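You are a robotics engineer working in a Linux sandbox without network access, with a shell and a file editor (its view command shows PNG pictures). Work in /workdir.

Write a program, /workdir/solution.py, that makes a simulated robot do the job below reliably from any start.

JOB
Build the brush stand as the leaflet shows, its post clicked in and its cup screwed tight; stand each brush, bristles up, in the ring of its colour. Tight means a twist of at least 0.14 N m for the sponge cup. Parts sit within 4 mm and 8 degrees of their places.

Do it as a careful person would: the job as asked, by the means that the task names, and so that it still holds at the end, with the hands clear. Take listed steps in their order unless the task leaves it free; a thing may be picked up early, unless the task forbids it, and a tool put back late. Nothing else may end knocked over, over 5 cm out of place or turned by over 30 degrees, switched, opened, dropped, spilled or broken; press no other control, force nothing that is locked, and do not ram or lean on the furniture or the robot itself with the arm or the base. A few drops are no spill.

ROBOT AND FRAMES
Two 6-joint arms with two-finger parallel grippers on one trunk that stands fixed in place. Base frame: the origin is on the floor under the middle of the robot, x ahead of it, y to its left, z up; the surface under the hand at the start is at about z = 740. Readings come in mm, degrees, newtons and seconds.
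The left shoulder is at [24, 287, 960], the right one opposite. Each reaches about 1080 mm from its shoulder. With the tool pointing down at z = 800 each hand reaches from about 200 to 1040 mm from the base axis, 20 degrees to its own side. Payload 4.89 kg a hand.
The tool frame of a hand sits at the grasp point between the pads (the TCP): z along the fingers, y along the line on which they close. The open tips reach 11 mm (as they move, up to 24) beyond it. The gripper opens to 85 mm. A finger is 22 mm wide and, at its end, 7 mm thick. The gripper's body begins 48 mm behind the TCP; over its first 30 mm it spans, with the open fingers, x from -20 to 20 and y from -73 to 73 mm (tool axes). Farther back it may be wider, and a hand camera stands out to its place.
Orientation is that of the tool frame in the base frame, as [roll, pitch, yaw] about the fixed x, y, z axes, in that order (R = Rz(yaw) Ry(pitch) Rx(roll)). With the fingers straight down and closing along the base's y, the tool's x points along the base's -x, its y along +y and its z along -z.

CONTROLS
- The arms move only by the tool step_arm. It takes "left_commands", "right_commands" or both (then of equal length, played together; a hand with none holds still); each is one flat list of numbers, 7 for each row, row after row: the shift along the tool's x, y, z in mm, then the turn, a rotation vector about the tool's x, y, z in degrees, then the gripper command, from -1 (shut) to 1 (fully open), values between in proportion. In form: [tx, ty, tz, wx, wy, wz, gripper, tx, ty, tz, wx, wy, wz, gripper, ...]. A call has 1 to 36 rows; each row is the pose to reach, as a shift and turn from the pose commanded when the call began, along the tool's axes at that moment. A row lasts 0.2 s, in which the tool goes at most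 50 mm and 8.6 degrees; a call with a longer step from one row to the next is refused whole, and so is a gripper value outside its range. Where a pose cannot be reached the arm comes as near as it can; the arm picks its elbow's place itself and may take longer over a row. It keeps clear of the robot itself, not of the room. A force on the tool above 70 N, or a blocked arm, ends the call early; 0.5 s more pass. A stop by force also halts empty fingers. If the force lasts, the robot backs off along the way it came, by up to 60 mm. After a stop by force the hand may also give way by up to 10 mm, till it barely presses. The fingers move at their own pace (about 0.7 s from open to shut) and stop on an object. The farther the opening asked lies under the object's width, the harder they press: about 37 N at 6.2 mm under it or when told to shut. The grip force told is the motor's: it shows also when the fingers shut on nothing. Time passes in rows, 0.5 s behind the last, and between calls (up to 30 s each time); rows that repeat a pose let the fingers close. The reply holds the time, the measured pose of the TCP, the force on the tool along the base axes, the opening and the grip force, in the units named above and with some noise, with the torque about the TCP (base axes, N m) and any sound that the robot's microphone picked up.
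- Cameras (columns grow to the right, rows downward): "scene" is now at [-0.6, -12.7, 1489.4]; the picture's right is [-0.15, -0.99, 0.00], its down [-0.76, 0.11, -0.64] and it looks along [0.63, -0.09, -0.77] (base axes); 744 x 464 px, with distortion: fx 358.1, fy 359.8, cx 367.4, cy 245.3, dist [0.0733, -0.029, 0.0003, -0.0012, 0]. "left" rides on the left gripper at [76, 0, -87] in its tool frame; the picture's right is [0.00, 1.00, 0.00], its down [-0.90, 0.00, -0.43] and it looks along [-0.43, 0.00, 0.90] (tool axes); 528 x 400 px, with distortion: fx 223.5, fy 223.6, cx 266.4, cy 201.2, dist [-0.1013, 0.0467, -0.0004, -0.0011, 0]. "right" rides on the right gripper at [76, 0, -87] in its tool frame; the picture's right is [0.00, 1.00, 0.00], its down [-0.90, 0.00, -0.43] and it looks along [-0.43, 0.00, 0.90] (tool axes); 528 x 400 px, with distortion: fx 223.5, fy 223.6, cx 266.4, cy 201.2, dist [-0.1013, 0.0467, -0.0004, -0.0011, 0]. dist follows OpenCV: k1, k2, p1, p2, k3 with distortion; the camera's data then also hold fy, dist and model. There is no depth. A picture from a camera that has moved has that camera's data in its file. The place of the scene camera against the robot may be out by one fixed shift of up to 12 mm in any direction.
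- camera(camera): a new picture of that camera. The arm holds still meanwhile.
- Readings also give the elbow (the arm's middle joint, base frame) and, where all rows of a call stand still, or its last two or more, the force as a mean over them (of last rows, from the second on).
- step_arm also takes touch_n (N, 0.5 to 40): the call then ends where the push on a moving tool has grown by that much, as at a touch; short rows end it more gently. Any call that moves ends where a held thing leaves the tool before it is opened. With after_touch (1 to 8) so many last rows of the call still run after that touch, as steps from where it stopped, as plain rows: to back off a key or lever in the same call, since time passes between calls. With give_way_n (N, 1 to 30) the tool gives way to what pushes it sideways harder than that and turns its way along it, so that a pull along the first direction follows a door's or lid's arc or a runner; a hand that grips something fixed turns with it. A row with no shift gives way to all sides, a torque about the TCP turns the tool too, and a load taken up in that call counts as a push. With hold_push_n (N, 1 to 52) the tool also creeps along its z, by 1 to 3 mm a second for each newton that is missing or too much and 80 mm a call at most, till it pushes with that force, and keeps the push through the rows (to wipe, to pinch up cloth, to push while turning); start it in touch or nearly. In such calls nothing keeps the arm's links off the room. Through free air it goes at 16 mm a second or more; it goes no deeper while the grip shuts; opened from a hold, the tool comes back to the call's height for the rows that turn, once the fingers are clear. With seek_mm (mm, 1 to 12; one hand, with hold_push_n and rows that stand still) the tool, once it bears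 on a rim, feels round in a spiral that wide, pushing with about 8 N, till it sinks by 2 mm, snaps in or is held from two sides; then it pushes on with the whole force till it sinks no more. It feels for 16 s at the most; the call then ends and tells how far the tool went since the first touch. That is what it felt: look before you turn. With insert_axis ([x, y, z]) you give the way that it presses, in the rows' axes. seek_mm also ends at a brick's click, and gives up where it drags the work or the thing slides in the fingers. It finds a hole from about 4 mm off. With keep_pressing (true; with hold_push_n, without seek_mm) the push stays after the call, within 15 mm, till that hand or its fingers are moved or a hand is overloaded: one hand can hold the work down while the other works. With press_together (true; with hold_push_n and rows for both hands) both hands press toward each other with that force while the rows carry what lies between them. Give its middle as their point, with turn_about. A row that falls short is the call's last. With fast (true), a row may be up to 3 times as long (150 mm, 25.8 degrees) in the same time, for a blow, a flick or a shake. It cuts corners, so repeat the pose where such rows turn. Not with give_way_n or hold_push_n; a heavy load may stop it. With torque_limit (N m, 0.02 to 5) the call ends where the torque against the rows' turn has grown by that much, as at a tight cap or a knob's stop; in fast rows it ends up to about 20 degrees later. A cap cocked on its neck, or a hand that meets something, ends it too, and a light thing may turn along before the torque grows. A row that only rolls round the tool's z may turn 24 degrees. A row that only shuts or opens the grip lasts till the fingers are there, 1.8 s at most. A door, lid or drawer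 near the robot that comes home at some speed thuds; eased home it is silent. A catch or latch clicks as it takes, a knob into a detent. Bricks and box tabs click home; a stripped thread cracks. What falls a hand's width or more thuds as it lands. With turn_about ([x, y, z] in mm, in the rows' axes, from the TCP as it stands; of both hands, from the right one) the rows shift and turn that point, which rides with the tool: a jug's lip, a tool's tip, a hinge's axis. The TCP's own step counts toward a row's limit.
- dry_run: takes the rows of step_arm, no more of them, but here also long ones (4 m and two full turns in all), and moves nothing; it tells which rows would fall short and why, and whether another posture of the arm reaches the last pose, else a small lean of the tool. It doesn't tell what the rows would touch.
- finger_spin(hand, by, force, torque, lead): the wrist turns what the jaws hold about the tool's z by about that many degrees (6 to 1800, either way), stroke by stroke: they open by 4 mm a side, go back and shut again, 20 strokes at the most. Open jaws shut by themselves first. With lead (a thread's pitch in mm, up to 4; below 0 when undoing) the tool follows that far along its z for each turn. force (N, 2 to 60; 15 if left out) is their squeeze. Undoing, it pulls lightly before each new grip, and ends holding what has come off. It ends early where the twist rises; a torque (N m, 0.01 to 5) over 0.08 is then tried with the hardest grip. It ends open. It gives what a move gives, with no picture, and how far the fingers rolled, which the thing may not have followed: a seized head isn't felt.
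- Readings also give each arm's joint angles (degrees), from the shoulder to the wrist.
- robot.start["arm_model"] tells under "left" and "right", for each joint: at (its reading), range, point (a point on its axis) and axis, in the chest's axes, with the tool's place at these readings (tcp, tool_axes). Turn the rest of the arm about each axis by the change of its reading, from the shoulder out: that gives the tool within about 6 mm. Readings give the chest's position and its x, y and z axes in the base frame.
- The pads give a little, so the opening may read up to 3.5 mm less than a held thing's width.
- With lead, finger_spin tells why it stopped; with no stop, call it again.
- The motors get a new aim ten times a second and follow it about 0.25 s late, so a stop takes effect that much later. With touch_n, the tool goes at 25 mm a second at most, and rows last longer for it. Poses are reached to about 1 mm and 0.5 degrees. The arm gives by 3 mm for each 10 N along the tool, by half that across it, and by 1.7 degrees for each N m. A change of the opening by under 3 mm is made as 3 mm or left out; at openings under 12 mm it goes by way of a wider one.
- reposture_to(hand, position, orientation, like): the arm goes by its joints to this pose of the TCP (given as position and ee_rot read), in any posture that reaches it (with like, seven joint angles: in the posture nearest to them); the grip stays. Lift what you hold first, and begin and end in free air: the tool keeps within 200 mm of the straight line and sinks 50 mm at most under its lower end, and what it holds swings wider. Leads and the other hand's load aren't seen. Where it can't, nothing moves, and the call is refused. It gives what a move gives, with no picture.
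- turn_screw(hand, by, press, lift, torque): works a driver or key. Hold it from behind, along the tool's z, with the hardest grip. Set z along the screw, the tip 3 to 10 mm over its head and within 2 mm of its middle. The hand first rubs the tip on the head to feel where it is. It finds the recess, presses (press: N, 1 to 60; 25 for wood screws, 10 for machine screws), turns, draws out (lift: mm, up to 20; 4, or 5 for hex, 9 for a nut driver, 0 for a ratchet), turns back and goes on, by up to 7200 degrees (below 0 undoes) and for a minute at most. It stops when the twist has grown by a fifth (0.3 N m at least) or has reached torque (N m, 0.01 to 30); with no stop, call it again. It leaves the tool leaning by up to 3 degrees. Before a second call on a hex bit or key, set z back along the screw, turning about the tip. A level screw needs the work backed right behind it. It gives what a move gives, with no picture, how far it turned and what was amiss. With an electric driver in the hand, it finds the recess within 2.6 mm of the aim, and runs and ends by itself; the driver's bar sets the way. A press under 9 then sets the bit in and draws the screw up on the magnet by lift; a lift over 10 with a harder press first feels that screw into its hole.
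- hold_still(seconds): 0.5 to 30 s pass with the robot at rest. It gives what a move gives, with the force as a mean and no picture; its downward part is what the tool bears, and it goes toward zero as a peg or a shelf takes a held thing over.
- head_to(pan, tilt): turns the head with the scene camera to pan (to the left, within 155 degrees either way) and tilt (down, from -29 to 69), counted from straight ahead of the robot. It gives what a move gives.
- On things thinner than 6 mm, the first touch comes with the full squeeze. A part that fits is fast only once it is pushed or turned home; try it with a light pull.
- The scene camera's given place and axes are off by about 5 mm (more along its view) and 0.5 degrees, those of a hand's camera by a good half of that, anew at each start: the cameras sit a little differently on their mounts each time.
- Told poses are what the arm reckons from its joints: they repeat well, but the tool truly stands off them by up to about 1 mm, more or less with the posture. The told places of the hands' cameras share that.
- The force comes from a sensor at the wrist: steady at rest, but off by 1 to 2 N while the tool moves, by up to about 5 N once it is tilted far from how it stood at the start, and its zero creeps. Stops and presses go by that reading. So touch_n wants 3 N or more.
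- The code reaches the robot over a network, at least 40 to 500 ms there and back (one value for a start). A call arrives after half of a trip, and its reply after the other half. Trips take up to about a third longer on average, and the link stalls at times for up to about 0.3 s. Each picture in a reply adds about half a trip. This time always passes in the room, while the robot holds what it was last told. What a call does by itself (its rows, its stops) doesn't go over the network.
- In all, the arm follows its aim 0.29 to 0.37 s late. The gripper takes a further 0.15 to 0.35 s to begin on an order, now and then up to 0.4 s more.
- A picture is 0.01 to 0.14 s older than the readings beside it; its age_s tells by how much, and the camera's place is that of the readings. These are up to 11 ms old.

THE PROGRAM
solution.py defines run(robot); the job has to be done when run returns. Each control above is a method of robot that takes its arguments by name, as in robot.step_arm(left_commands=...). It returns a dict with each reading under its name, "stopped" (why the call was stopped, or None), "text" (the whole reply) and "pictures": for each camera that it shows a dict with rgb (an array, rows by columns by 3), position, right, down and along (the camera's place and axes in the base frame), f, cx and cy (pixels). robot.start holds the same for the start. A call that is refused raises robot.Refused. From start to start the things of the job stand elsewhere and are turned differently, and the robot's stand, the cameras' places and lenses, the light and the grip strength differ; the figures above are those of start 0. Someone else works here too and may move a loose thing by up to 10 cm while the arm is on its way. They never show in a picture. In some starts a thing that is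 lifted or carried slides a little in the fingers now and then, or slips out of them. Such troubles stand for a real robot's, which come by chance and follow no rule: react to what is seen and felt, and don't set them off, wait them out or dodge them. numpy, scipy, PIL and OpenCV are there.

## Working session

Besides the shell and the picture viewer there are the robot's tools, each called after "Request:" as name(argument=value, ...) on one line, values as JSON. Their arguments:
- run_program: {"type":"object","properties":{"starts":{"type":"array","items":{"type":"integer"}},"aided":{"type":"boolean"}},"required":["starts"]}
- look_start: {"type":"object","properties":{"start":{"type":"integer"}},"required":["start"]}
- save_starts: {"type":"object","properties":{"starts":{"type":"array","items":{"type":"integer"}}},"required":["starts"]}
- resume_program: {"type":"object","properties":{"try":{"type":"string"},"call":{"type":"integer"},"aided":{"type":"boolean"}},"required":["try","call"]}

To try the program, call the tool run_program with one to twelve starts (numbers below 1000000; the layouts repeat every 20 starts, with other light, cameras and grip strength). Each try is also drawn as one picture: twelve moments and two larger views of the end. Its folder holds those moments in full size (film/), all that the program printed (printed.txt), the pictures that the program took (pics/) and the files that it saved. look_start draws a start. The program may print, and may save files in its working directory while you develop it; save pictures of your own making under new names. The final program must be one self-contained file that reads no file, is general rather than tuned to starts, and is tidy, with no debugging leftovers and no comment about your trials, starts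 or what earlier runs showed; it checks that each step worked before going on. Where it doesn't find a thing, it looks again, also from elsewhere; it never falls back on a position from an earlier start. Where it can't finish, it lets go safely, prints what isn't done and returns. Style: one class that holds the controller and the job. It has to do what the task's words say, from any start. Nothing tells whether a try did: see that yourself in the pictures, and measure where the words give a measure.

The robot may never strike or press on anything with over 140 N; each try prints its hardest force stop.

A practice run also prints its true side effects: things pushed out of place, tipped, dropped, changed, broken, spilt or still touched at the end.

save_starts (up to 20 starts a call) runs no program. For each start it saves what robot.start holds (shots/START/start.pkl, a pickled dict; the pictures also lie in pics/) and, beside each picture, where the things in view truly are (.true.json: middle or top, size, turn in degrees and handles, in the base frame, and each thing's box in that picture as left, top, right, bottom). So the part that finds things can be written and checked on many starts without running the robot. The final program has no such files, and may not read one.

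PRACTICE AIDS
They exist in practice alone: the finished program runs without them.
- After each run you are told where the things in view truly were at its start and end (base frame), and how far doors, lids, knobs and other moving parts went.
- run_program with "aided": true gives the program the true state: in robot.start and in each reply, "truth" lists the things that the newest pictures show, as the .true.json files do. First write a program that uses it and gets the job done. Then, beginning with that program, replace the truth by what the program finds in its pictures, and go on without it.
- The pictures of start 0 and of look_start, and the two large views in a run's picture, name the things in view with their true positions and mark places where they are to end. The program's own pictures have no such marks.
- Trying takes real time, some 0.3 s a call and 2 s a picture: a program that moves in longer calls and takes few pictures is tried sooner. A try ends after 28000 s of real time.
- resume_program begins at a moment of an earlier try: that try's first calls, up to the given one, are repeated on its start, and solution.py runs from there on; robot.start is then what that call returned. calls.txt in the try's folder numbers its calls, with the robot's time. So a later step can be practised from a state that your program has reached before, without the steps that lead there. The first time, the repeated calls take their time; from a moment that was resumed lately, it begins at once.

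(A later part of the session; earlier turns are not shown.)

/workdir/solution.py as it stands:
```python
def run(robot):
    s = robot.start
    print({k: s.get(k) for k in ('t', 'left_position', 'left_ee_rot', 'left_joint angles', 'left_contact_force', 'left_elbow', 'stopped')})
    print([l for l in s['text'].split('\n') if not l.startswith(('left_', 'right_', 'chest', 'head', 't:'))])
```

```bash
cd /workdir && cp solution_045.py solution.py
```

```text
(no output)
```

Request:
run_program(starts=[1024,1025,1026,1027,1028,1029,1030,1031,1032,1033,1034,1035], aided=false)

```text
start 1024: the program ran to its end; ended at 925 s after 579 calls; force stops 0; side effects: none; picture: runs/048_start1024/film.png
truly, at the start (base frame, mm): black sleeve middle [612.0, 217.0, 774.0], turned -96.0 degrees; guide disc middle [729.0, 198.0, 766.0], turned -87.0 degrees; gold sleeve middle [624.0, 122.0, 776.0], turned -87.0 degrees; blending egg middle [547.0, 183.0, 783.0], turned -72.0 degrees; pink powder brush middle [740.0, -276.0, 832.0], turned -92.0 degrees; teal crease brush middle [591.0, -212.0, 820.0], turned -92.0 degrees; red blush brush middle [666.0, -214.0, 828.0], turned -92.0 degrees; yellow shadow brush middle [588.0, -332.0, 818.0], turned -92.0 degrees; purple buffing brush middle [663.0, -334.0, 826.0], turned -92.0 degrees; green brow brush middle [665.0, -274.0, 816.0], turned -92.0 degrees; blue contour brush middle [738.0, -336.0, 828.0], turned -92.0 degrees; orange smudge brush middle [590.0, -272.0, 816.0], turned -92.0 degrees; white highlight brush middle [741.0, -216.0, 830.0], turned -92.0 degrees; gold post middle [621.0, 270.0, 805.0], turned -87.0 degrees; sponge cup middle [533.0, 316.0, 758.0], turned -165.0 degrees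; parts board middle [677.0, 195.0, 748.0], turned -87.0 degrees
truly, at the end (base frame, mm): guide disc middle [676.0, -50.0, 808.0], turned -90.0 degrees; gold sleeve middle [672.0, -51.0, 838.0], turned -102.0 degrees; blending egg middle [671.0, -51.0, 905.0], turned -86.0 degrees; pink powder brush middle [614.0, -29.0, 832.0], turned -64.0 degrees; teal crease brush middle [641.0, 2.0, 820.0], turned -92.0 degrees; red blush brush middle [682.0, 10.0, 828.0], turned -46.0 degrees; yellow shadow brush middle [717.0, -11.0, 818.0], turned -166.0 degrees; purple buffing brush middle [732.0, -50.0, 826.0], turned -61.0 degrees; green brow brush middle [718.0, -90.0, 816.0], turned -47.0 degrees; blue contour brush middle [681.0, -109.0, 828.0], turned -1.0 degrees; orange smudge brush middle [641.0, -102.0, 816.0], turned 14.0 degrees; white highlight brush middle [616.0, -70.0, 830.0], turned -16.0 degrees; sponge cup middle [672.0, -50.0, 872.0], turned -79.0 degrees; purple pyjama shorts middle [710.0, -911.0, 773.0], its own corners (two of the hem, then the upper outer ends) [[659.0, -903.0, 741.0], [665.0, -1022.0, 741.0], [774.0, -1035.0, 745.0], [799.0, -885.0, 743.0]], the middle of its top edge [728.0, -990.0, 741.0], 18% lying open; parts board middle [677.0, 195.0, 748.0], turned -87.0 degrees; brush block middle [664.0, -274.0, 758.0], turned -91.0 degrees
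The stand is built and every brush stands in its ring.

start 1025: the program ran to its end; ended at 1140 s after 589 calls; force stops 0; side effects: none; picture: runs/048_start1025/film.png
truly, at the start (base frame, mm): black sleeve middle [437.0, 69.0, 774.0], turned 94.0 degrees; guide disc middle [593.0, 247.0, 766.0], turned -14.0 degrees; gold sleeve middle [397.0, 218.0, 776.0], turned -23.0 degrees; blending egg middle [495.0, 58.0, 783.0], turned -53.0 degrees; pink powder brush middle [590.0, -348.0, 832.0], turned -95.0 degrees; teal crease brush middle [445.0, -276.0, 820.0], turned -95.0 degrees; red blush brush middle [520.0, -282.0, 828.0], turned -95.0 degrees; yellow shadow brush middle [435.0, -396.0, 818.0], turned -95.0 degrees; purple buffing brush middle [510.0, -402.0, 826.0], turned -95.0 degrees; green brow brush middle [515.0, -342.0, 816.0], turned -95.0 degrees; blue contour brush middle [585.0, -408.0, 828.0], turned -95.0 degrees; orange smudge brush middle [440.0, -336.0, 816.0], turned -95.0 degrees; white highlight brush middle [595.0, -289.0, 830.0], turned -95.0 degrees; gold post middle [455.0, 206.0, 805.0], turned -81.0 degrees; sponge cup middle [439.0, 119.0, 769.0], turned -81.0 degrees; brush block middle [515.0, -343.0, 758.0], turned -95.0 degrees
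truly, at the end (base frame, mm): guide disc middle [526.0, -100.0, 808.0], turned -89.0 degrees; gold sleeve middle [522.0, -100.0, 838.0], turned -54.0 degrees; blending egg middle [521.0, -101.0, 905.0], turned -67.0 degrees; pink powder brush middle [465.0, -79.0, 832.0], turned -76.0 degrees; teal crease brush middle [491.0, -48.0, 820.0], turned -87.0 degrees; red blush brush middle [532.0, -41.0, 828.0], turned -48.0 degrees; yellow shadow brush middle [567.0, -62.0, 818.0], turned 131.0 degrees; purple buffing brush middle [582.0, -99.0, 826.0], turned -50.0 degrees; green brow brush middle [568.0, -138.0, 816.0], turned 12.0 degrees; blue contour brush middle [533.0, -159.0, 828.0], turned 10.0 degrees; orange smudge brush middle [492.0, -153.0, 816.0], turned 41.0 degrees; white highlight brush middle [465.0, -120.0, 830.0], turned -1.0 degrees; sponge cup middle [522.0, -100.0, 872.0], turned 118.0 degrees; brush block middle [514.0, -342.0, 758.0], turned -95.0 degrees; parts board middle [520.0, 138.0, 748.0], turned -81.0 degrees
The stand is built and every brush stands in its ring.

start 1026: the program ran to its end; ended at 1092 s after 610 calls; force stops 0; side effects: none; picture: runs/048_start1026/film.png
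truly, at the start (base frame, mm): black sleeve middle [456.0, 168.0, 774.0], turned 132.0 degrees; guide disc middle [623.0, 108.0, 766.0], turned -84.0 degrees; gold sleeve middle [438.0, 88.0, 776.0], turned -113.0 degrees; blending egg middle [465.0, 20.0, 783.0], turned -84.0 degrees; pink powder brush middle [642.0, -376.0, 832.0], turned -88.0 degrees; teal crease brush middle [490.0, -321.0, 820.0], turned -88.0 degrees; red blush brush middle [565.0, -318.0, 828.0], turned -88.0 degrees; yellow shadow brush middle [494.0, -441.0, 818.0], turned -88.0 degrees; purple buffing brush middle [569.0, -438.0, 826.0], turned -88.0 degrees; green brow brush middle [567.0, -378.0, 816.0], turned -88.0 degrees; blue contour brush middle [644.0, -436.0, 828.0], turned -88.0 degrees; orange smudge brush middle [492.0, -381.0, 816.0], turned -88.0 degrees; white highlight brush middle [640.0, -316.0, 830.0], turned -88.0 degrees; gold post middle [510.0, 174.0, 805.0], turned -84.0 degrees; sponge cup middle [489.0, 88.0, 769.0], turned -84.0 degrees; brush block middle [567.0, -379.0, 758.0], turned -88.0 degrees
truly, at the end (base frame, mm): guide disc middle [576.0, -149.0, 808.0], turned -90.0 degrees; gold sleeve middle [572.0, -149.0, 838.0], turned -143.0 degrees; blending egg middle [571.0, -149.0, 905.0], turned -100.0 degrees; pink powder brush middle [516.0, -128.0, 832.0], turned -59.0 degrees; teal crease brush middle [542.0, -97.0, 820.0], turned -74.0 degrees; red blush brush middle [583.0, -91.0, 828.0], turned -43.0 degrees; yellow shadow brush middle [617.0, -110.0, 818.0], turned 166.0 degrees; purple buffing brush middle [633.0, -149.0, 826.0], turned -59.0 degrees; green brow brush middle [617.0, -188.0, 816.0], turned -44.0 degrees; blue contour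 brush middle [582.0, -208.0, 828.0], turned 16.0 degrees; orange smudge brush middle [543.0, -202.0, 816.0], turned 49.0 degrees; white highlight brush middle [515.0, -170.0, 830.0], turned -14.0 degrees; sponge cup middle [572.0, -150.0, 872.0], turned -65.0 degrees; purple pyjama shorts middle [610.0, -1011.0, 773.0], its own corners (two of the hem, then the upper outer ends) [[559.0, -1002.0, 741.0], [566.0, -1122.0, 741.0], [674.0, -1134.0, 745.0], [700.0, -985.0, 743.0]], the middle of its top edge [629.0, -1089.0, 741.0], 18% lying open; parts board middle [571.0, 102.0, 748.0], turned -84.0 degrees; brush block middle [567.0, -379.0, 758.0], turned -88.0 degrees
The stand is built and every brush stands in its ring.

start 1027: the program ran to its end; ended at 1038 s after 595 calls; force stops 0; side effects: none; picture: runs/048_start1027/film.png
truly, at the start (base frame, mm): black sleeve middle [486.0, 382.0, 774.0], turned -45.0 degrees; guide disc middle [674.0, 319.0, 766.0], turned -81.0 degrees; gold sleeve middle [578.0, 233.0, 776.0], turned -81.0 degrees; blending egg middle [520.0, 224.0, 783.0], turned -81.0 degrees; pink powder brush middle [693.0, -213.0, 832.0], turned -104.0 degrees; teal crease brush middle [561.0, -119.0, 820.0], turned -104.0 degrees; red blush brush middle [634.0, -137.0, 828.0], turned -104.0 degrees; yellow shadow brush middle [533.0, -236.0, 818.0], turned -104.0 degrees; purple buffing brush middle [606.0, -254.0, 826.0], turned -104.0 degrees; green brow brush middle [620.0, -196.0, 816.0], turned -104.0 degrees; blue contour brush middle [679.0, -272.0, 828.0], turned -104.0 degrees; orange smudge brush middle [547.0, -178.0, 816.0], turned -104.0 degrees; white highlight brush middle [707.0, -155.0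, 830.0], turned -104.0 degrees; gold post middle [558.0, 380.0, 805.0], turned -81.0 degrees; sponge cup middle [488.0, 315.0, 769.0], turned 125.0 degrees; brush block middle [620.0, -196.0, 758.0], turned -104.0 degrees
truly, at the end (base frame, mm): guide disc middle [626.0, 49.0, 808.0], turned -90.0 degrees; gold sleeve middle [622.0, 49.0, 838.0], turned -94.0 degrees; blending egg middle [621.0, 49.0, 905.0], turned -81.0 degrees; pink powder brush middle [567.0, 70.0, 832.0], turned -44.0 degrees; teal crease brush middle [592.0, 102.0, 820.0], turned -89.0 degrees; red blush brush middle [632.0, 110.0, 828.0], turned -15.0 degrees; yellow shadow brush middle [668.0, 88.0, 818.0], turned -163.0 degrees; purple buffing brush middle [682.0, 50.0, 826.0], turned -59.0 degrees; green brow brush middle [667.0, 11.0, 816.0], turned -45.0 degrees; blue contour brush middle [632.0, -9.0, 828.0], turned -13.0 degrees; orange smudge brush middle [591.0, -2.0, 816.0], turned -15.0 degrees; white highlight brush middle [565.0, 30.0, 830.0], turned -14.0 degrees; sponge cup middle [622.0, 50.0, 872.0], turned 91.0 degrees; purple pyjama shorts middle [660.0, -811.0, 773.0], its own corners (two of the hem, then the upper outer ends) [[609.0, -803.0, 741.0], [615.0, -922.0, 741.0], [724.0, -935.0, 745.0], [749.0, -785.0, 743.0]], the middle of its top edge [678.0, -890.0, 741.0], 18% lying open; parts board middle [623.0, 311.0, 748.0], turned -81.0 degrees; brush block middle [620.0, -196.0, 758.0], turned -104.0 degrees
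The stand is built and every brush stands in its ring.

start 1028: the program ran to its end; ended at 1120 s after 707 calls; force stops 0; side effects: none; picture: runs/048_start1028/film.png
truly, at the start (base frame, mm): black sleeve middle [505.0, 274.0, 753.0], turned 90.0 degrees; guide disc middle [741.0, 230.0, 766.0], turned 93.0 degrees; gold sleeve middle [546.0, 186.0, 776.0], turned 101.0 degrees; blending egg middle [565.0, 340.0, 783.0], turned 167.0 degrees; pink powder brush middle [745.0, -249.0, 832.0], turned -91.0 degrees; teal crease brush middle [595.0, -188.0, 820.0], turned -91.0 degrees; red blush brush middle [670.0, -188.0, 828.0], turned -91.0 degrees; yellow shadow brush middle [594.0, -308.0, 818.0], turned -91.0 degrees; purple buffing brush middle [669.0, -308.0, 826.0], turned -91.0 degrees; green brow brush middle [670.0, -248.0, 816.0], turned -91.0 degrees; blue contour brush middle [744.0, -309.0, 828.0], turned -91.0 degrees; orange smudge brush middle [595.0, -248.0, 816.0], turned -91.0 degrees; white highlight brush middle [745.0, -189.0, 830.0], turned -91.0 degrees; gold post middle [625.0, 341.0, 805.0], turned -92.0 degrees; sponge cup middle [603.0, 239.0, 769.0], turned -11.0 degrees; brush block middle [669.0, -249.0, 758.0], turned -91.0 degrees
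truly, at the end (base frame, mm): guide disc middle [675.0, 0.0, 808.0], turned -90.0 degrees; gold sleeve middle [671.0, 0.0, 838.0], turned 77.0 degrees; blending egg middle [671.0, -1.0, 905.0], turned 137.0 degrees; pink powder brush middle [614.0, 20.0, 832.0], turned -46.0 degrees; teal crease brush middle [641.0, 52.0, 820.0], turned -90.0 degrees; red blush brush middle [681.0, 60.0, 828.0], turned -45.0 degrees; yellow shadow brush middle [718.0, 39.0, 818.0], turned -60.0 degrees; purple buffing brush middle [732.0, 0.0, 826.0], turned -60.0 degrees; green brow brush middle [717.0, -38.0, 816.0], turned -47.0 degrees; blue contour brush middle [682.0, -58.0, 828.0], turned 0.0 degrees; orange smudge brush middle [641.0, -52.0, 816.0], turned 15.0 degrees; white highlight brush middle [615.0, -20.0, 830.0], turned 1.0 degrees; sponge cup middle [671.0, 0.0, 872.0], turned -38.0 degrees; purple pyjama shorts middle [710.0, -861.0, 773.0], its own corners (two of the hem, then the upper outer ends) [[659.0, -853.0, 741.0], [665.0, -972.0, 741.0], [774.0, -985.0, 745.0], [799.0, -835.0, 743.0]], the middle of its top edge [728.0, -940.0, 741.0], 18% lying open; parts board middle [674.0, 261.0, 748.0], turned -92.0 degrees; brush block middle [669.0, -249.0, 758.0], turned -91.0 degrees
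Trouble: the yellow left the fingers.
The stand is built and every brush stands in its ring.

start 1029: the program ran to its end; ended at 1128 s after 670 calls; force stops 0; side effects: none; picture: runs/048_start1029/film.png
truly, at the start (base frame, mm): black sleeve middle [414.0, 255.0, 774.0], turned 85.0 degrees; guide disc middle [589.0, 195.0, 766.0], turned -88.0 degrees; gold sleeve middle [369.0, 232.0, 754.0], turned 81.0 degrees; blending egg middle [424.0, 120.0, 783.0], turned -88.0 degrees; pink powder brush middle [563.0, -288.0, 832.0], turned -90.0 degrees; teal crease brush middle [414.0, -227.0, 820.0], turned -90.0 degrees; red blush brush middle [489.0, -228.0, 828.0], turned -90.0 degrees; yellow shadow brush middle [413.0, -347.0, 818.0], turned -90.0 degrees; purple buffing brush middle [488.0, -348.0, 826.0], turned -90.0 degrees; green brow brush middle [488.0, -288.0, 816.0], turned -90.0 degrees; blue contour brush middle [563.0, -348.0, 828.0], turned -90.0 degrees; orange smudge brush middle [413.0, -287.0, 816.0], turned -90.0 degrees; white highlight brush middle [564.0, -228.0, 830.0], turned -90.0 degrees; gold post middle [481.0, 270.0, 805.0], turned -88.0 degrees; sponge cup middle [454.0, 186.0, 769.0], turned -88.0 degrees; parts board middle [537.0, 194.0, 748.0], turned -88.0 degrees
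truly, at the end (base frame, mm): guide disc middle [526.0, -50.0, 808.0], turned -89.0 degrees; gold sleeve middle [522.0, -50.0, 838.0], turned 47.0 degrees; blending egg middle [521.0, -51.0, 905.0], turned -89.0 degrees; pink powder brush middle [466.0, -30.0, 832.0], turned -45.0 degrees; teal crease brush middle [492.0, 2.0, 820.0], turned -76.0 degrees; red blush brush middle [532.0, 9.0, 828.0], turned -32.0 degrees; yellow shadow brush middle [569.0, -11.0, 818.0], turned 135.0 degrees; purple buffing brush middle [582.0, -51.0, 826.0], turned -61.0 degrees; green brow brush middle [569.0, -88.0, 816.0], turned -61.0 degrees; blue contour brush middle [533.0, -109.0, 828.0], turned 1.0 degrees; orange smudge brush middle [492.0, -103.0, 816.0], turned 47.0 degrees; white highlight brush middle [466.0, -71.0, 830.0], turned 0.0 degrees; sponge cup middle [522.0, -50.0, 872.0], turned -128.0 degrees; purple pyjama shorts middle [560.0, -911.0, 773.0], its own corners (two of the hem, then the upper outer ends) [[509.0, -902.0, 741.0], [516.0, -1022.0, 741.0], [624.0, -1034.0, 745.0], [650.0, -885.0, 743.0]], the middle of its top edge [579.0, -989.0, 741.0], 18% lying open; brush block middle [488.0, -288.0, 758.0], turned -90.0 degrees; parts board middle [537.0, 194.0, 748.0], turned -88.0 degrees
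The stand is built and every brush stands in its ring.

start 1030: the program ran to its end; ended at 1062 s after 658 calls; force stops 0; side effects: none; picture: runs/048_start1030/film.png
truly, at the start (base frame, mm): black sleeve middle [435.0, 218.0, 774.0], turned -16.0 degrees; guide disc middle [581.0, 162.0, 766.0], turned -89.0 degrees; gold sleeve middle [473.0, 90.0, 776.0], turned -89.0 degrees; blending egg middle [334.0, 98.0, 757.0], turned -94.0 degrees; pink powder brush middle [583.0, -343.0, 832.0], turned -96.0 degrees; teal crease brush middle [440.0, -268.0, 820.0], turned -96.0 degrees; red blush brush middle [515.0, -276.0, 828.0], turned -96.0 degrees; yellow shadow brush middle [428.0, -387.0, 818.0], turned -96.0 degrees; purple buffing brush middle [503.0, -395.0, 826.0], turned -96.0 degrees; green brow brush middle [509.0, -335.0, 816.0], turned -96.0 degrees; blue contour brush middle [577.0, -403.0, 828.0], turned -96.0 degrees; orange smudge brush middle [434.0, -328.0, 816.0], turned -96.0 degrees; white highlight brush middle [590.0, -283.0, 830.0], turned -96.0 degrees; gold post middle [475.0, 238.0, 805.0], turned -89.0 degrees; sponge cup middle [446.0, 155.0, 769.0], turned -89.0 degrees; parts board middle [529.0, 161.0, 748.0], turned -89.0 degrees
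truly, at the end (base frame, mm): guide disc middle [526.0, -100.0, 808.0], turned -91.0 degrees; gold sleeve middle [522.0, -99.0, 838.0], turned -90.0 degrees; blending egg middle [523.0, -100.0, 904.0], turned 50.0 degrees; pink powder brush middle [465.0, -79.0, 832.0], turned -81.0 degrees; teal crease brush middle [492.0, -47.0, 820.0], turned -89.0 degrees; red blush brush middle [532.0, -40.0, 828.0], turned -51.0 degrees; yellow shadow brush middle [568.0, -62.0, 818.0], turned 129.0 degrees; purple buffing brush middle [582.0, -100.0, 826.0], turned -52.0 degrees; green brow brush middle [567.0, -139.0, 816.0], turned 9.0 degrees; blue contour brush middle [532.0, -159.0, 828.0], turned 8.0 degrees; orange smudge brush middle [492.0, -152.0, 816.0], turned 39.0 degrees; white highlight brush middle [465.0, -120.0, 830.0], turned 3.0 degrees; sponge cup middle [522.0, -100.0, 872.0], turned -102.0 degrees; purple pyjama shorts middle [560.0, -961.0, 773.0], its own corners (two of the hem, then the upper outer ends) [[509.0, -953.0, 741.0], [515.0, -1072.0, 741.0], [624.0, -1085.0, 745.0], [649.0, -935.0, 743.0]], the middle of its top edge [578.0, -1040.0, 741.0], 18% lying open; parts board middle [529.0, 161.0, 748.0], turned -89.0 degrees; brush block middle [509.0, -336.0, 758.0], turned -96.0 degrees
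Trouble: the black sleeve is not where it was.
The stand is built and every brush stands in its ring.

start 1031: the program ran to its end; ended at 1102 s after 554 calls; force stops 0; side effects: none; picture: runs/048_start1031/film.png
truly, at the start (base frame, mm): black sleeve middle [609.0, 214.0, 774.0], turned -95.0 degrees; guide disc middle [728.0, 190.0, 766.0], turned -90.0 degrees; gold sleeve middle [586.0, 116.0, 776.0], turned 123.0 degrees; blending egg middle [553.0, 172.0, 783.0], turned 71.0 degrees; pink powder brush middle [717.0, -302.0, 832.0], turned -89.0 degrees; teal crease brush middle [566.0, -245.0, 820.0], turned -89.0 degrees; red blush brush middle [641.0, -244.0, 828.0], turned -89.0 degrees; yellow shadow brush middle [568.0, -365.0, 818.0], turned -89.0 degrees; purple buffing brush middle [643.0, -364.0, 826.0], turned -89.0 degrees; green brow brush middle [642.0, -304.0, 816.0], turned -89.0 degrees; blue contour brush middle [718.0, -362.0, 828.0], turned -89.0 degrees; orange smudge brush middle [567.0, -305.0, 816.0], turned -89.0 degrees; white highlight brush middle [716.0, -242.0, 830.0], turned -89.0 degrees; gold post middle [623.0, 268.0, 805.0], turned -90.0 degrees; sponge cup middle [551.0, 291.0, 769.0], turned 58.0 degrees; brush block middle [642.0, -304.0, 758.0], turned -89.0 degrees
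truly, at the end (base frame, mm): guide disc middle [676.0, -49.0, 808.0], turned -90.0 degrees; gold sleeve middle [672.0, -49.0, 838.0], turned 108.0 degrees; blending egg middle [672.0, -48.0, 905.0], turned 55.0 degrees; pink powder brush middle [615.0, -30.0, 832.0], turned -57.0 degrees; teal crease brush middle [642.0, 3.0, 820.0], turned -89.0 degrees; red blush brush middle [682.0, 10.0, 828.0], turned -43.0 degrees; yellow shadow brush middle [719.0, -11.0, 818.0], turned -164.0 degrees; purple buffing brush middle [733.0, -49.0, 826.0], turned -59.0 degrees; green brow brush middle [719.0, -88.0, 816.0], turned -75.0 degrees; blue contour brush middle [683.0, -109.0, 828.0], turned 1.0 degrees; orange smudge brush middle [643.0, -102.0, 816.0], turned 16.0 degrees; white highlight brush middle [616.0, -70.0, 830.0], turned 1.0 degrees; sponge cup middle [672.0, -50.0, 872.0], turned -118.0 degrees; brush block middle [642.0, -304.0, 758.0], turned -89.0 degrees; purple pyjama shorts middle [710.0, -911.0, 773.0], its own corners (two of the hem, then the upper outer ends) [[659.0, -902.0, 741.0], [666.0, -1022.0, 741.0], [774.0, -1034.0, 745.0], [800.0, -885.0, 743.0]], the middle of its top edge [729.0, -989.0, 741.0], 18% lying open; parts board middle [676.0, 190.0, 748.0], turned -90.0 degrees
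The stand is built and every brush stands in its ring.

start 1032: the program ran to its end; ended at 883 s after 573 calls; force stops 0; side effects: none; picture: runs/048_start1032/film.png
truly, at the start (base frame, mm): black sleeve middle [457.0, 255.0, 774.0], turned -85.0 degrees; guide disc middle [628.0, 184.0, 766.0], turned -90.0 degrees; gold sleeve middle [519.0, 114.0, 776.0], turned -90.0 degrees; blending egg middle [461.0, 115.0, 783.0], turned -90.0 degrees; pink powder brush middle [616.0, -292.0, 832.0], turned -93.0 degrees; teal crease brush middle [470.0, -224.0, 820.0], turned -93.0 degrees; red blush brush middle [545.0, -228.0, 828.0], turned -93.0 degrees; yellow shadow brush middle [463.0, -344.0, 818.0], turned -93.0 degrees; purple buffing brush middle [538.0, -348.0, 826.0], turned -93.0 degrees; green brow brush middle [541.0, -288.0, 816.0], turned -93.0 degrees; blue contour brush middle [613.0, -352.0, 828.0], turned -93.0 degrees; orange smudge brush middle [466.0, -284.0, 816.0], turned -93.0 degrees; white highlight brush middle [619.0, -232.0, 830.0], turned -93.0 degrees; gold post middle [524.0, 262.0, 805.0], turned -90.0 degrees; sponge cup middle [493.0, 180.0, 769.0], turned -90.0 degrees; brush block middle [541.0, -288.0, 758.0], turned -93.0 degrees
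truly, at the end (base frame, mm): guide disc middle [576.0, -51.0, 808.0], turned -91.0 degrees; gold sleeve middle [572.0, -51.0, 838.0], turned -91.0 degrees; blending egg middle [572.0, -52.0, 904.0], turned -91.0 degrees; pink powder brush middle [516.0, -30.0, 832.0], turned -78.0 degrees; teal crease brush middle [542.0, 2.0, 820.0], turned -79.0 degrees; red blush brush middle [582.0, 9.0, 828.0], turned -48.0 degrees; yellow shadow brush middle [618.0, -12.0, 818.0], turned 148.0 degrees; purple buffing brush middle [633.0, -50.0, 826.0], turned -49.0 degrees; green brow brush middle [617.0, -90.0, 816.0], turned -49.0 degrees; blue contour brush middle [582.0, -110.0, 828.0], turned -3.0 degrees; orange smudge brush middle [540.0, -102.0, 816.0], turned 19.0 degrees; white highlight brush middle [515.0, -70.0, 830.0], turned -2.0 degrees; sponge cup middle [572.0, -50.0, 872.0], turned 83.0 degrees; purple pyjama shorts middle [610.0, -911.0, 773.0], its own corners (two of the hem, then the upper outer ends) [[559.0, -903.0, 741.0], [565.0, -1022.0, 741.0], [674.0, -1035.0, 745.0], [699.0, -885.0, 743.0]], the middle of its top edge [628.0, -990.0, 741.0], 18% lying open; brush block middle [541.0, -288.0, 758.0], turned -93.0 degrees; parts board middle [576.0, 184.0, 748.0], turned -90.0 degrees
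The stand is built and every brush stands in its ring.

start 1033: the program ran to its end; ended at 918 s after 560 calls; force stops 0; side effects: none; picture: runs/048_start1033/film.png
truly, at the start (base frame, mm): black sleeve middle [483.0, 326.0, 754.0], turned 32.0 degrees; guide disc middle [678.0, 173.0, 766.0], turned -95.0 degrees; gold sleeve middle [564.0, 112.0, 776.0], turned -95.0 degrees; blending egg middle [506.0, 117.0, 783.0], turned -95.0 degrees; pink powder brush middle [668.0, -282.0, 832.0], turned -83.0 degrees; teal crease brush middle [512.0, -240.0, 820.0], turned -83.0 degrees; red blush brush middle [586.0, -231.0, 828.0], turned -83.0 degrees; yellow shadow brush middle [526.0, -359.0, 818.0], turned -83.0 degrees; purple buffing brush middle [601.0, -350.0, 826.0], turned -83.0 degrees; green brow brush middle [593.0, -291.0, 816.0], turned -83.0 degrees; blue contour brush middle [675.0, -341.0, 828.0], turned -83.0 degrees; orange smudge brush middle [519.0, -300.0, 816.0], turned -83.0 degrees; white highlight brush middle [661.0, -222.0, 830.0], turned -83.0 degrees; gold post middle [580.0, 260.0, 805.0], turned -95.0 degrees; sponge cup middle [543.0, 179.0, 769.0], turned -95.0 degrees; brush block middle [593.0, -291.0, 758.0], turned -83.0 degrees
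truly, at the end (base frame, mm): guide disc middle [626.0, -50.0, 808.0], turned -90.0 degrees; gold sleeve middle [623.0, -50.0, 838.0], turned -95.0 degrees; blending egg middle [622.0, -49.0, 905.0], turned -110.0 degrees; pink powder brush middle [566.0, -30.0, 832.0], turned -38.0 degrees; teal crease brush middle [592.0, 3.0, 820.0], turned -86.0 degrees; red blush brush middle [633.0, 9.0, 828.0], turned -37.0 degrees; yellow shadow brush middle [669.0, -11.0, 818.0], turned 172.0 degrees; purple buffing brush middle [683.0, -50.0, 826.0], turned -55.0 degrees; green brow brush middle [669.0, -89.0, 816.0], turned -53.0 degrees; blue contour brush middle [633.0, -110.0, 828.0], turned 5.0 degrees; orange smudge brush middle [593.0, -102.0, 816.0], turned 15.0 degrees; white highlight brush middle [566.0, -70.0, 830.0], turned 4.0 degrees; sponge cup middle [622.0, -50.0, 872.0], turned -135.0 degrees; purple pyjama shorts middle [660.0, -911.0, 773.0], its own corners (two of the hem, then the upper outer ends) [[609.0, -902.0, 741.0], [616.0, -1022.0, 741.0], [724.0, -1034.0, 745.0], [750.0, -885.0, 743.0]], the middle of its top edge [679.0, -989.0, 741.0], 18% lying open; brush block middle [593.0, -291.0, 758.0], turned -83.0 degrees; parts board middle [626.0, 178.0, 748.0], turned -95.0 degrees
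The stand is built and every brush stands in its ring.

start 1034: the program ran to its end; ended at 1212 s after 638 calls; force stops 0; side effects: none; picture: runs/048_start1034/film.png
truly, at the start (base frame, mm): black sleeve middle [374.0, 385.0, 774.0], turned 72.0 degrees; guide disc middle [526.0, 283.0, 766.0], turned -102.0 degrees; gold sleeve middle [405.0, 237.0, 776.0], turned -102.0 degrees; blending egg middle [348.0, 248.0, 783.0], turned -102.0 degrees; pink powder brush middle [554.0, -193.0, 832.0], turned -93.0 degrees; teal crease brush middle [407.0, -125.0, 820.0], turned -93.0 degrees; red blush brush middle [482.0, -129.0, 828.0], turned -93.0 degrees; yellow shadow brush middle [402.0, -245.0, 818.0], turned -93.0 degrees; purple buffing brush middle [476.0, -249.0, 826.0], turned -93.0 degrees; green brow brush middle [479.0, -189.0, 816.0], turned -93.0 degrees; blue contour brush middle [551.0, -252.0, 828.0], turned -93.0 degrees; orange smudge brush middle [404.0, -185.0, 816.0], turned -93.0 degrees; white highlight brush middle [557.0, -133.0, 830.0], turned -93.0 degrees; gold post middle [439.0, 381.0, 805.0], turned -102.0 degrees; sponge cup middle [393.0, 305.0, 769.0], turned -102.0 degrees; brush block middle [479.0, -189.0, 758.0], turned -93.0 degrees
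truly, at the end (base frame, mm): guide disc middle [479.0, 51.0, 808.0], turned -90.0 degrees; gold sleeve middle [475.0, 51.0, 838.0], turned -102.0 degrees; blending egg middle [475.0, 52.0, 905.0], turned -117.0 degrees; pink powder brush middle [419.0, 71.0, 832.0], turned -62.0 degrees; teal crease brush middle [445.0, 103.0, 820.0], turned -79.0 degrees; red blush brush middle [486.0, 111.0, 828.0], turned -62.0 degrees; yellow shadow brush middle [522.0, 90.0, 818.0], turned 116.0 degrees; purple buffing brush middle [536.0, 51.0, 826.0], turned -48.0 degrees; green brow brush middle [522.0, 12.0, 816.0], turned 13.0 degrees; blue contour brush middle [486.0, -9.0, 828.0], turned 0.0 degrees; orange smudge brush middle [446.0, -2.0, 816.0], turned 13.0 degrees; white highlight brush middle [419.0, 30.0, 830.0], turned -17.0 degrees; sponge cup middle [475.0, 51.0, 872.0], turned -154.0 degrees; purple pyjama shorts middle [510.0, -811.0, 773.0], its own corners (two of the hem, then the upper outer ends) [[459.0, -803.0, 741.0], [465.0, -922.0, 741.0], [574.0, -935.0, 745.0], [599.0, -785.0, 743.0]], the middle of its top edge [528.0, -890.0, 741.0], 18% lying open; brush block middle [479.0, -189.0, 758.0], turned -93.0 degrees; parts board middle [475.0, 294.0, 748.0], turned -102.0 degrees
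The stand is built and every brush stands in its ring.

start 1035: the program ran to its end; ended at 1070 s after 570 calls; force stops 0; side effects: none; picture: runs/048_start1035/film.png
truly, at the start (base frame, mm): black sleeve middle [493.0, 282.0, 774.0], turned 111.0 degrees; guide disc middle [637.0, 208.0, 766.0], turned -87.0 degrees; gold sleeve middle [532.0, 132.0, 776.0], turned -87.0 degrees; blending egg middle [409.0, 137.0, 761.0], turned -79.0 degrees; pink powder brush middle [623.0, -277.0, 832.0], turned -88.0 degrees; teal crease brush middle [472.0, -221.0, 820.0], turned -88.0 degrees; red blush brush middle [547.0, -219.0, 828.0], turned -88.0 degrees; yellow shadow brush middle [475.0, -341.0, 818.0], turned -88.0 degrees; purple buffing brush middle [550.0, -339.0, 826.0], turned -88.0 degrees; green brow brush middle [548.0, -279.0, 816.0], turned -88.0 degrees; blue contour brush middle [625.0, -337.0, 828.0], turned -88.0 degrees; orange smudge brush middle [473.0, -281.0, 816.0], turned -88.0 degrees; white highlight brush middle [621.0, -217.0, 830.0], turned -88.0 degrees; gold post middle [528.0, 280.0, 805.0], turned -87.0 degrees; sponge cup middle [458.0, 202.0, 769.0], turned 93.0 degrees; parts board middle [585.0, 205.0, 748.0], turned -87.0 degrees
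truly, at the end (base frame, mm): guide disc middle [576.0, -50.0, 808.0], turned -90.0 degrees; gold sleeve middle [572.0, -50.0, 838.0], turned -102.0 degrees; blending egg middle [573.0, -50.0, 905.0], turned 72.0 degrees; pink powder brush middle [515.0, -30.0, 832.0], turned -43.0 degrees; teal crease brush middle [543.0, 2.0, 820.0], turned -89.0 degrees; red blush brush middle [582.0, 9.0, 828.0], turned -42.0 degrees; yellow shadow brush middle [619.0, -11.0, 818.0], turned 152.0 degrees; purple buffing brush middle [633.0, -50.0, 826.0], turned -59.0 degrees; green brow brush middle [619.0, -88.0, 816.0], turned -44.0 degrees; blue contour brush middle [583.0, -110.0, 828.0], turned 2.0 degrees; orange smudge brush middle [541.0, -103.0, 816.0], turned 31.0 degrees; white highlight brush middle [516.0, -71.0, 830.0], turned 1.0 degrees; sponge cup middle [572.0, -50.0, 872.0], turned 69.0 degrees; purple pyjama shorts middle [610.0, -911.0, 773.0], its own corners (two of the hem, then the upper outer ends) [[559.0, -903.0, 741.0], [565.0, -1022.0, 741.0], [674.0, -1035.0, 745.0], [699.0, -885.0, 743.0]], the middle of its top edge [628.0, -990.0, 741.0], 18% lying open; parts board middle [585.0, 205.0, 748.0], turned -87.0 degrees; brush block middle [548.0, -279.0, 758.0], turned -88.0 degrees
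The stand is built and every brush stands in its ring.
```

```bash
cd /workdir && cmp solution.py solution_045.py && echo same && wc -l solution.py && python3 -m py_compile solution.py && echo compiled && grep -nE "open\(|imwrite|\.save\(|truth|pickle|np\.load" solution.py; ls runs | tail -14; ls runs/048_start1028
```

```text
same
1886 solution.py
compiled
046_start1017
047_start1017
048_start1024
048_start1025
048_start1026
048_start1027
048_start1028
048_start1029
048_start1030
048_start1031
048_start1032
048_start1033
048_start1034
048_start1035
calls.txt
film
film.png
pics
printed.txt
solution.py
```

View /workdir/runs/048_start1028/film.png

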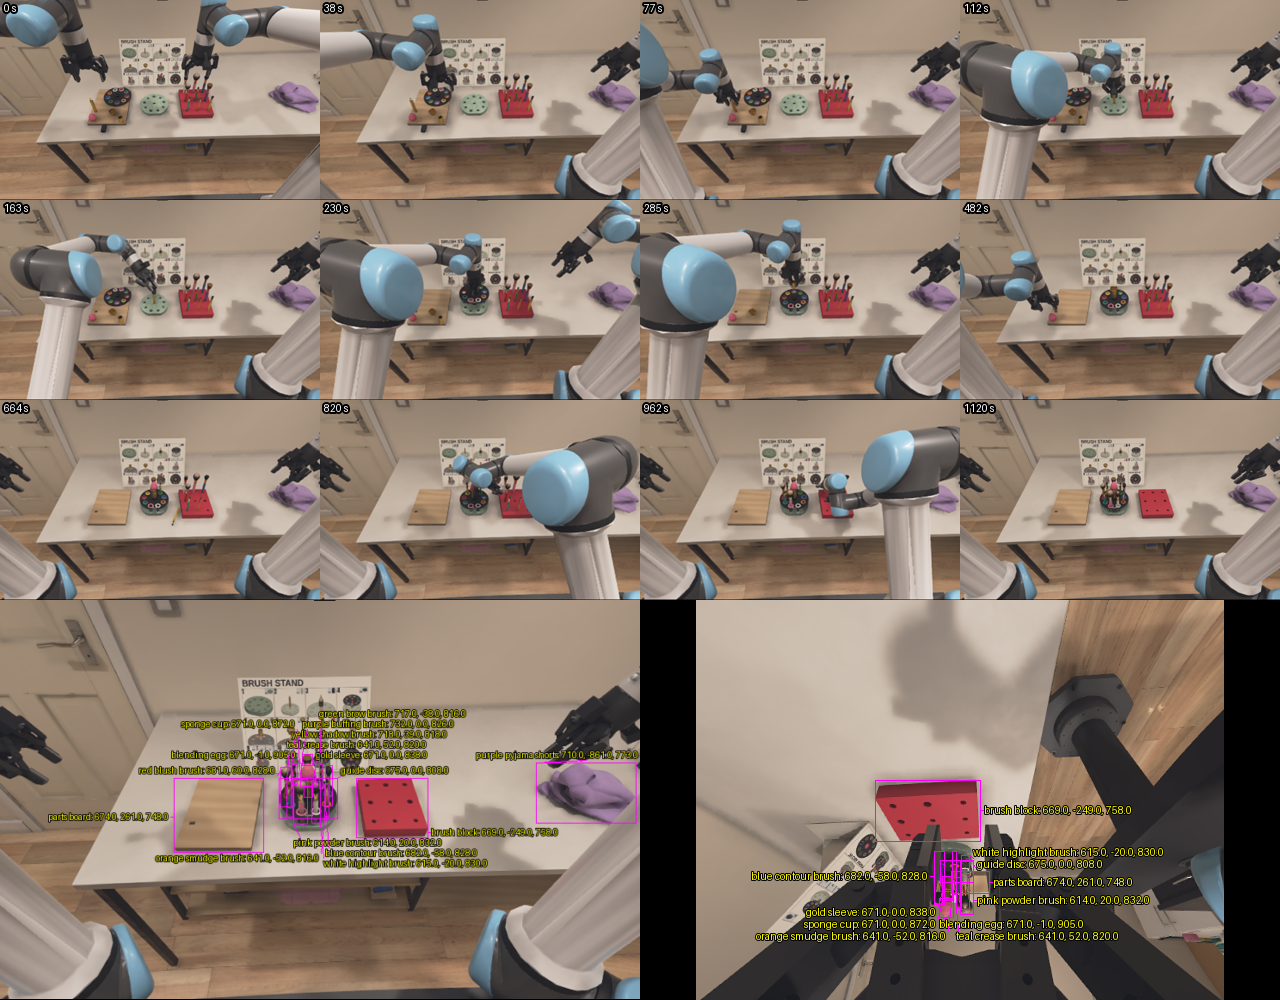

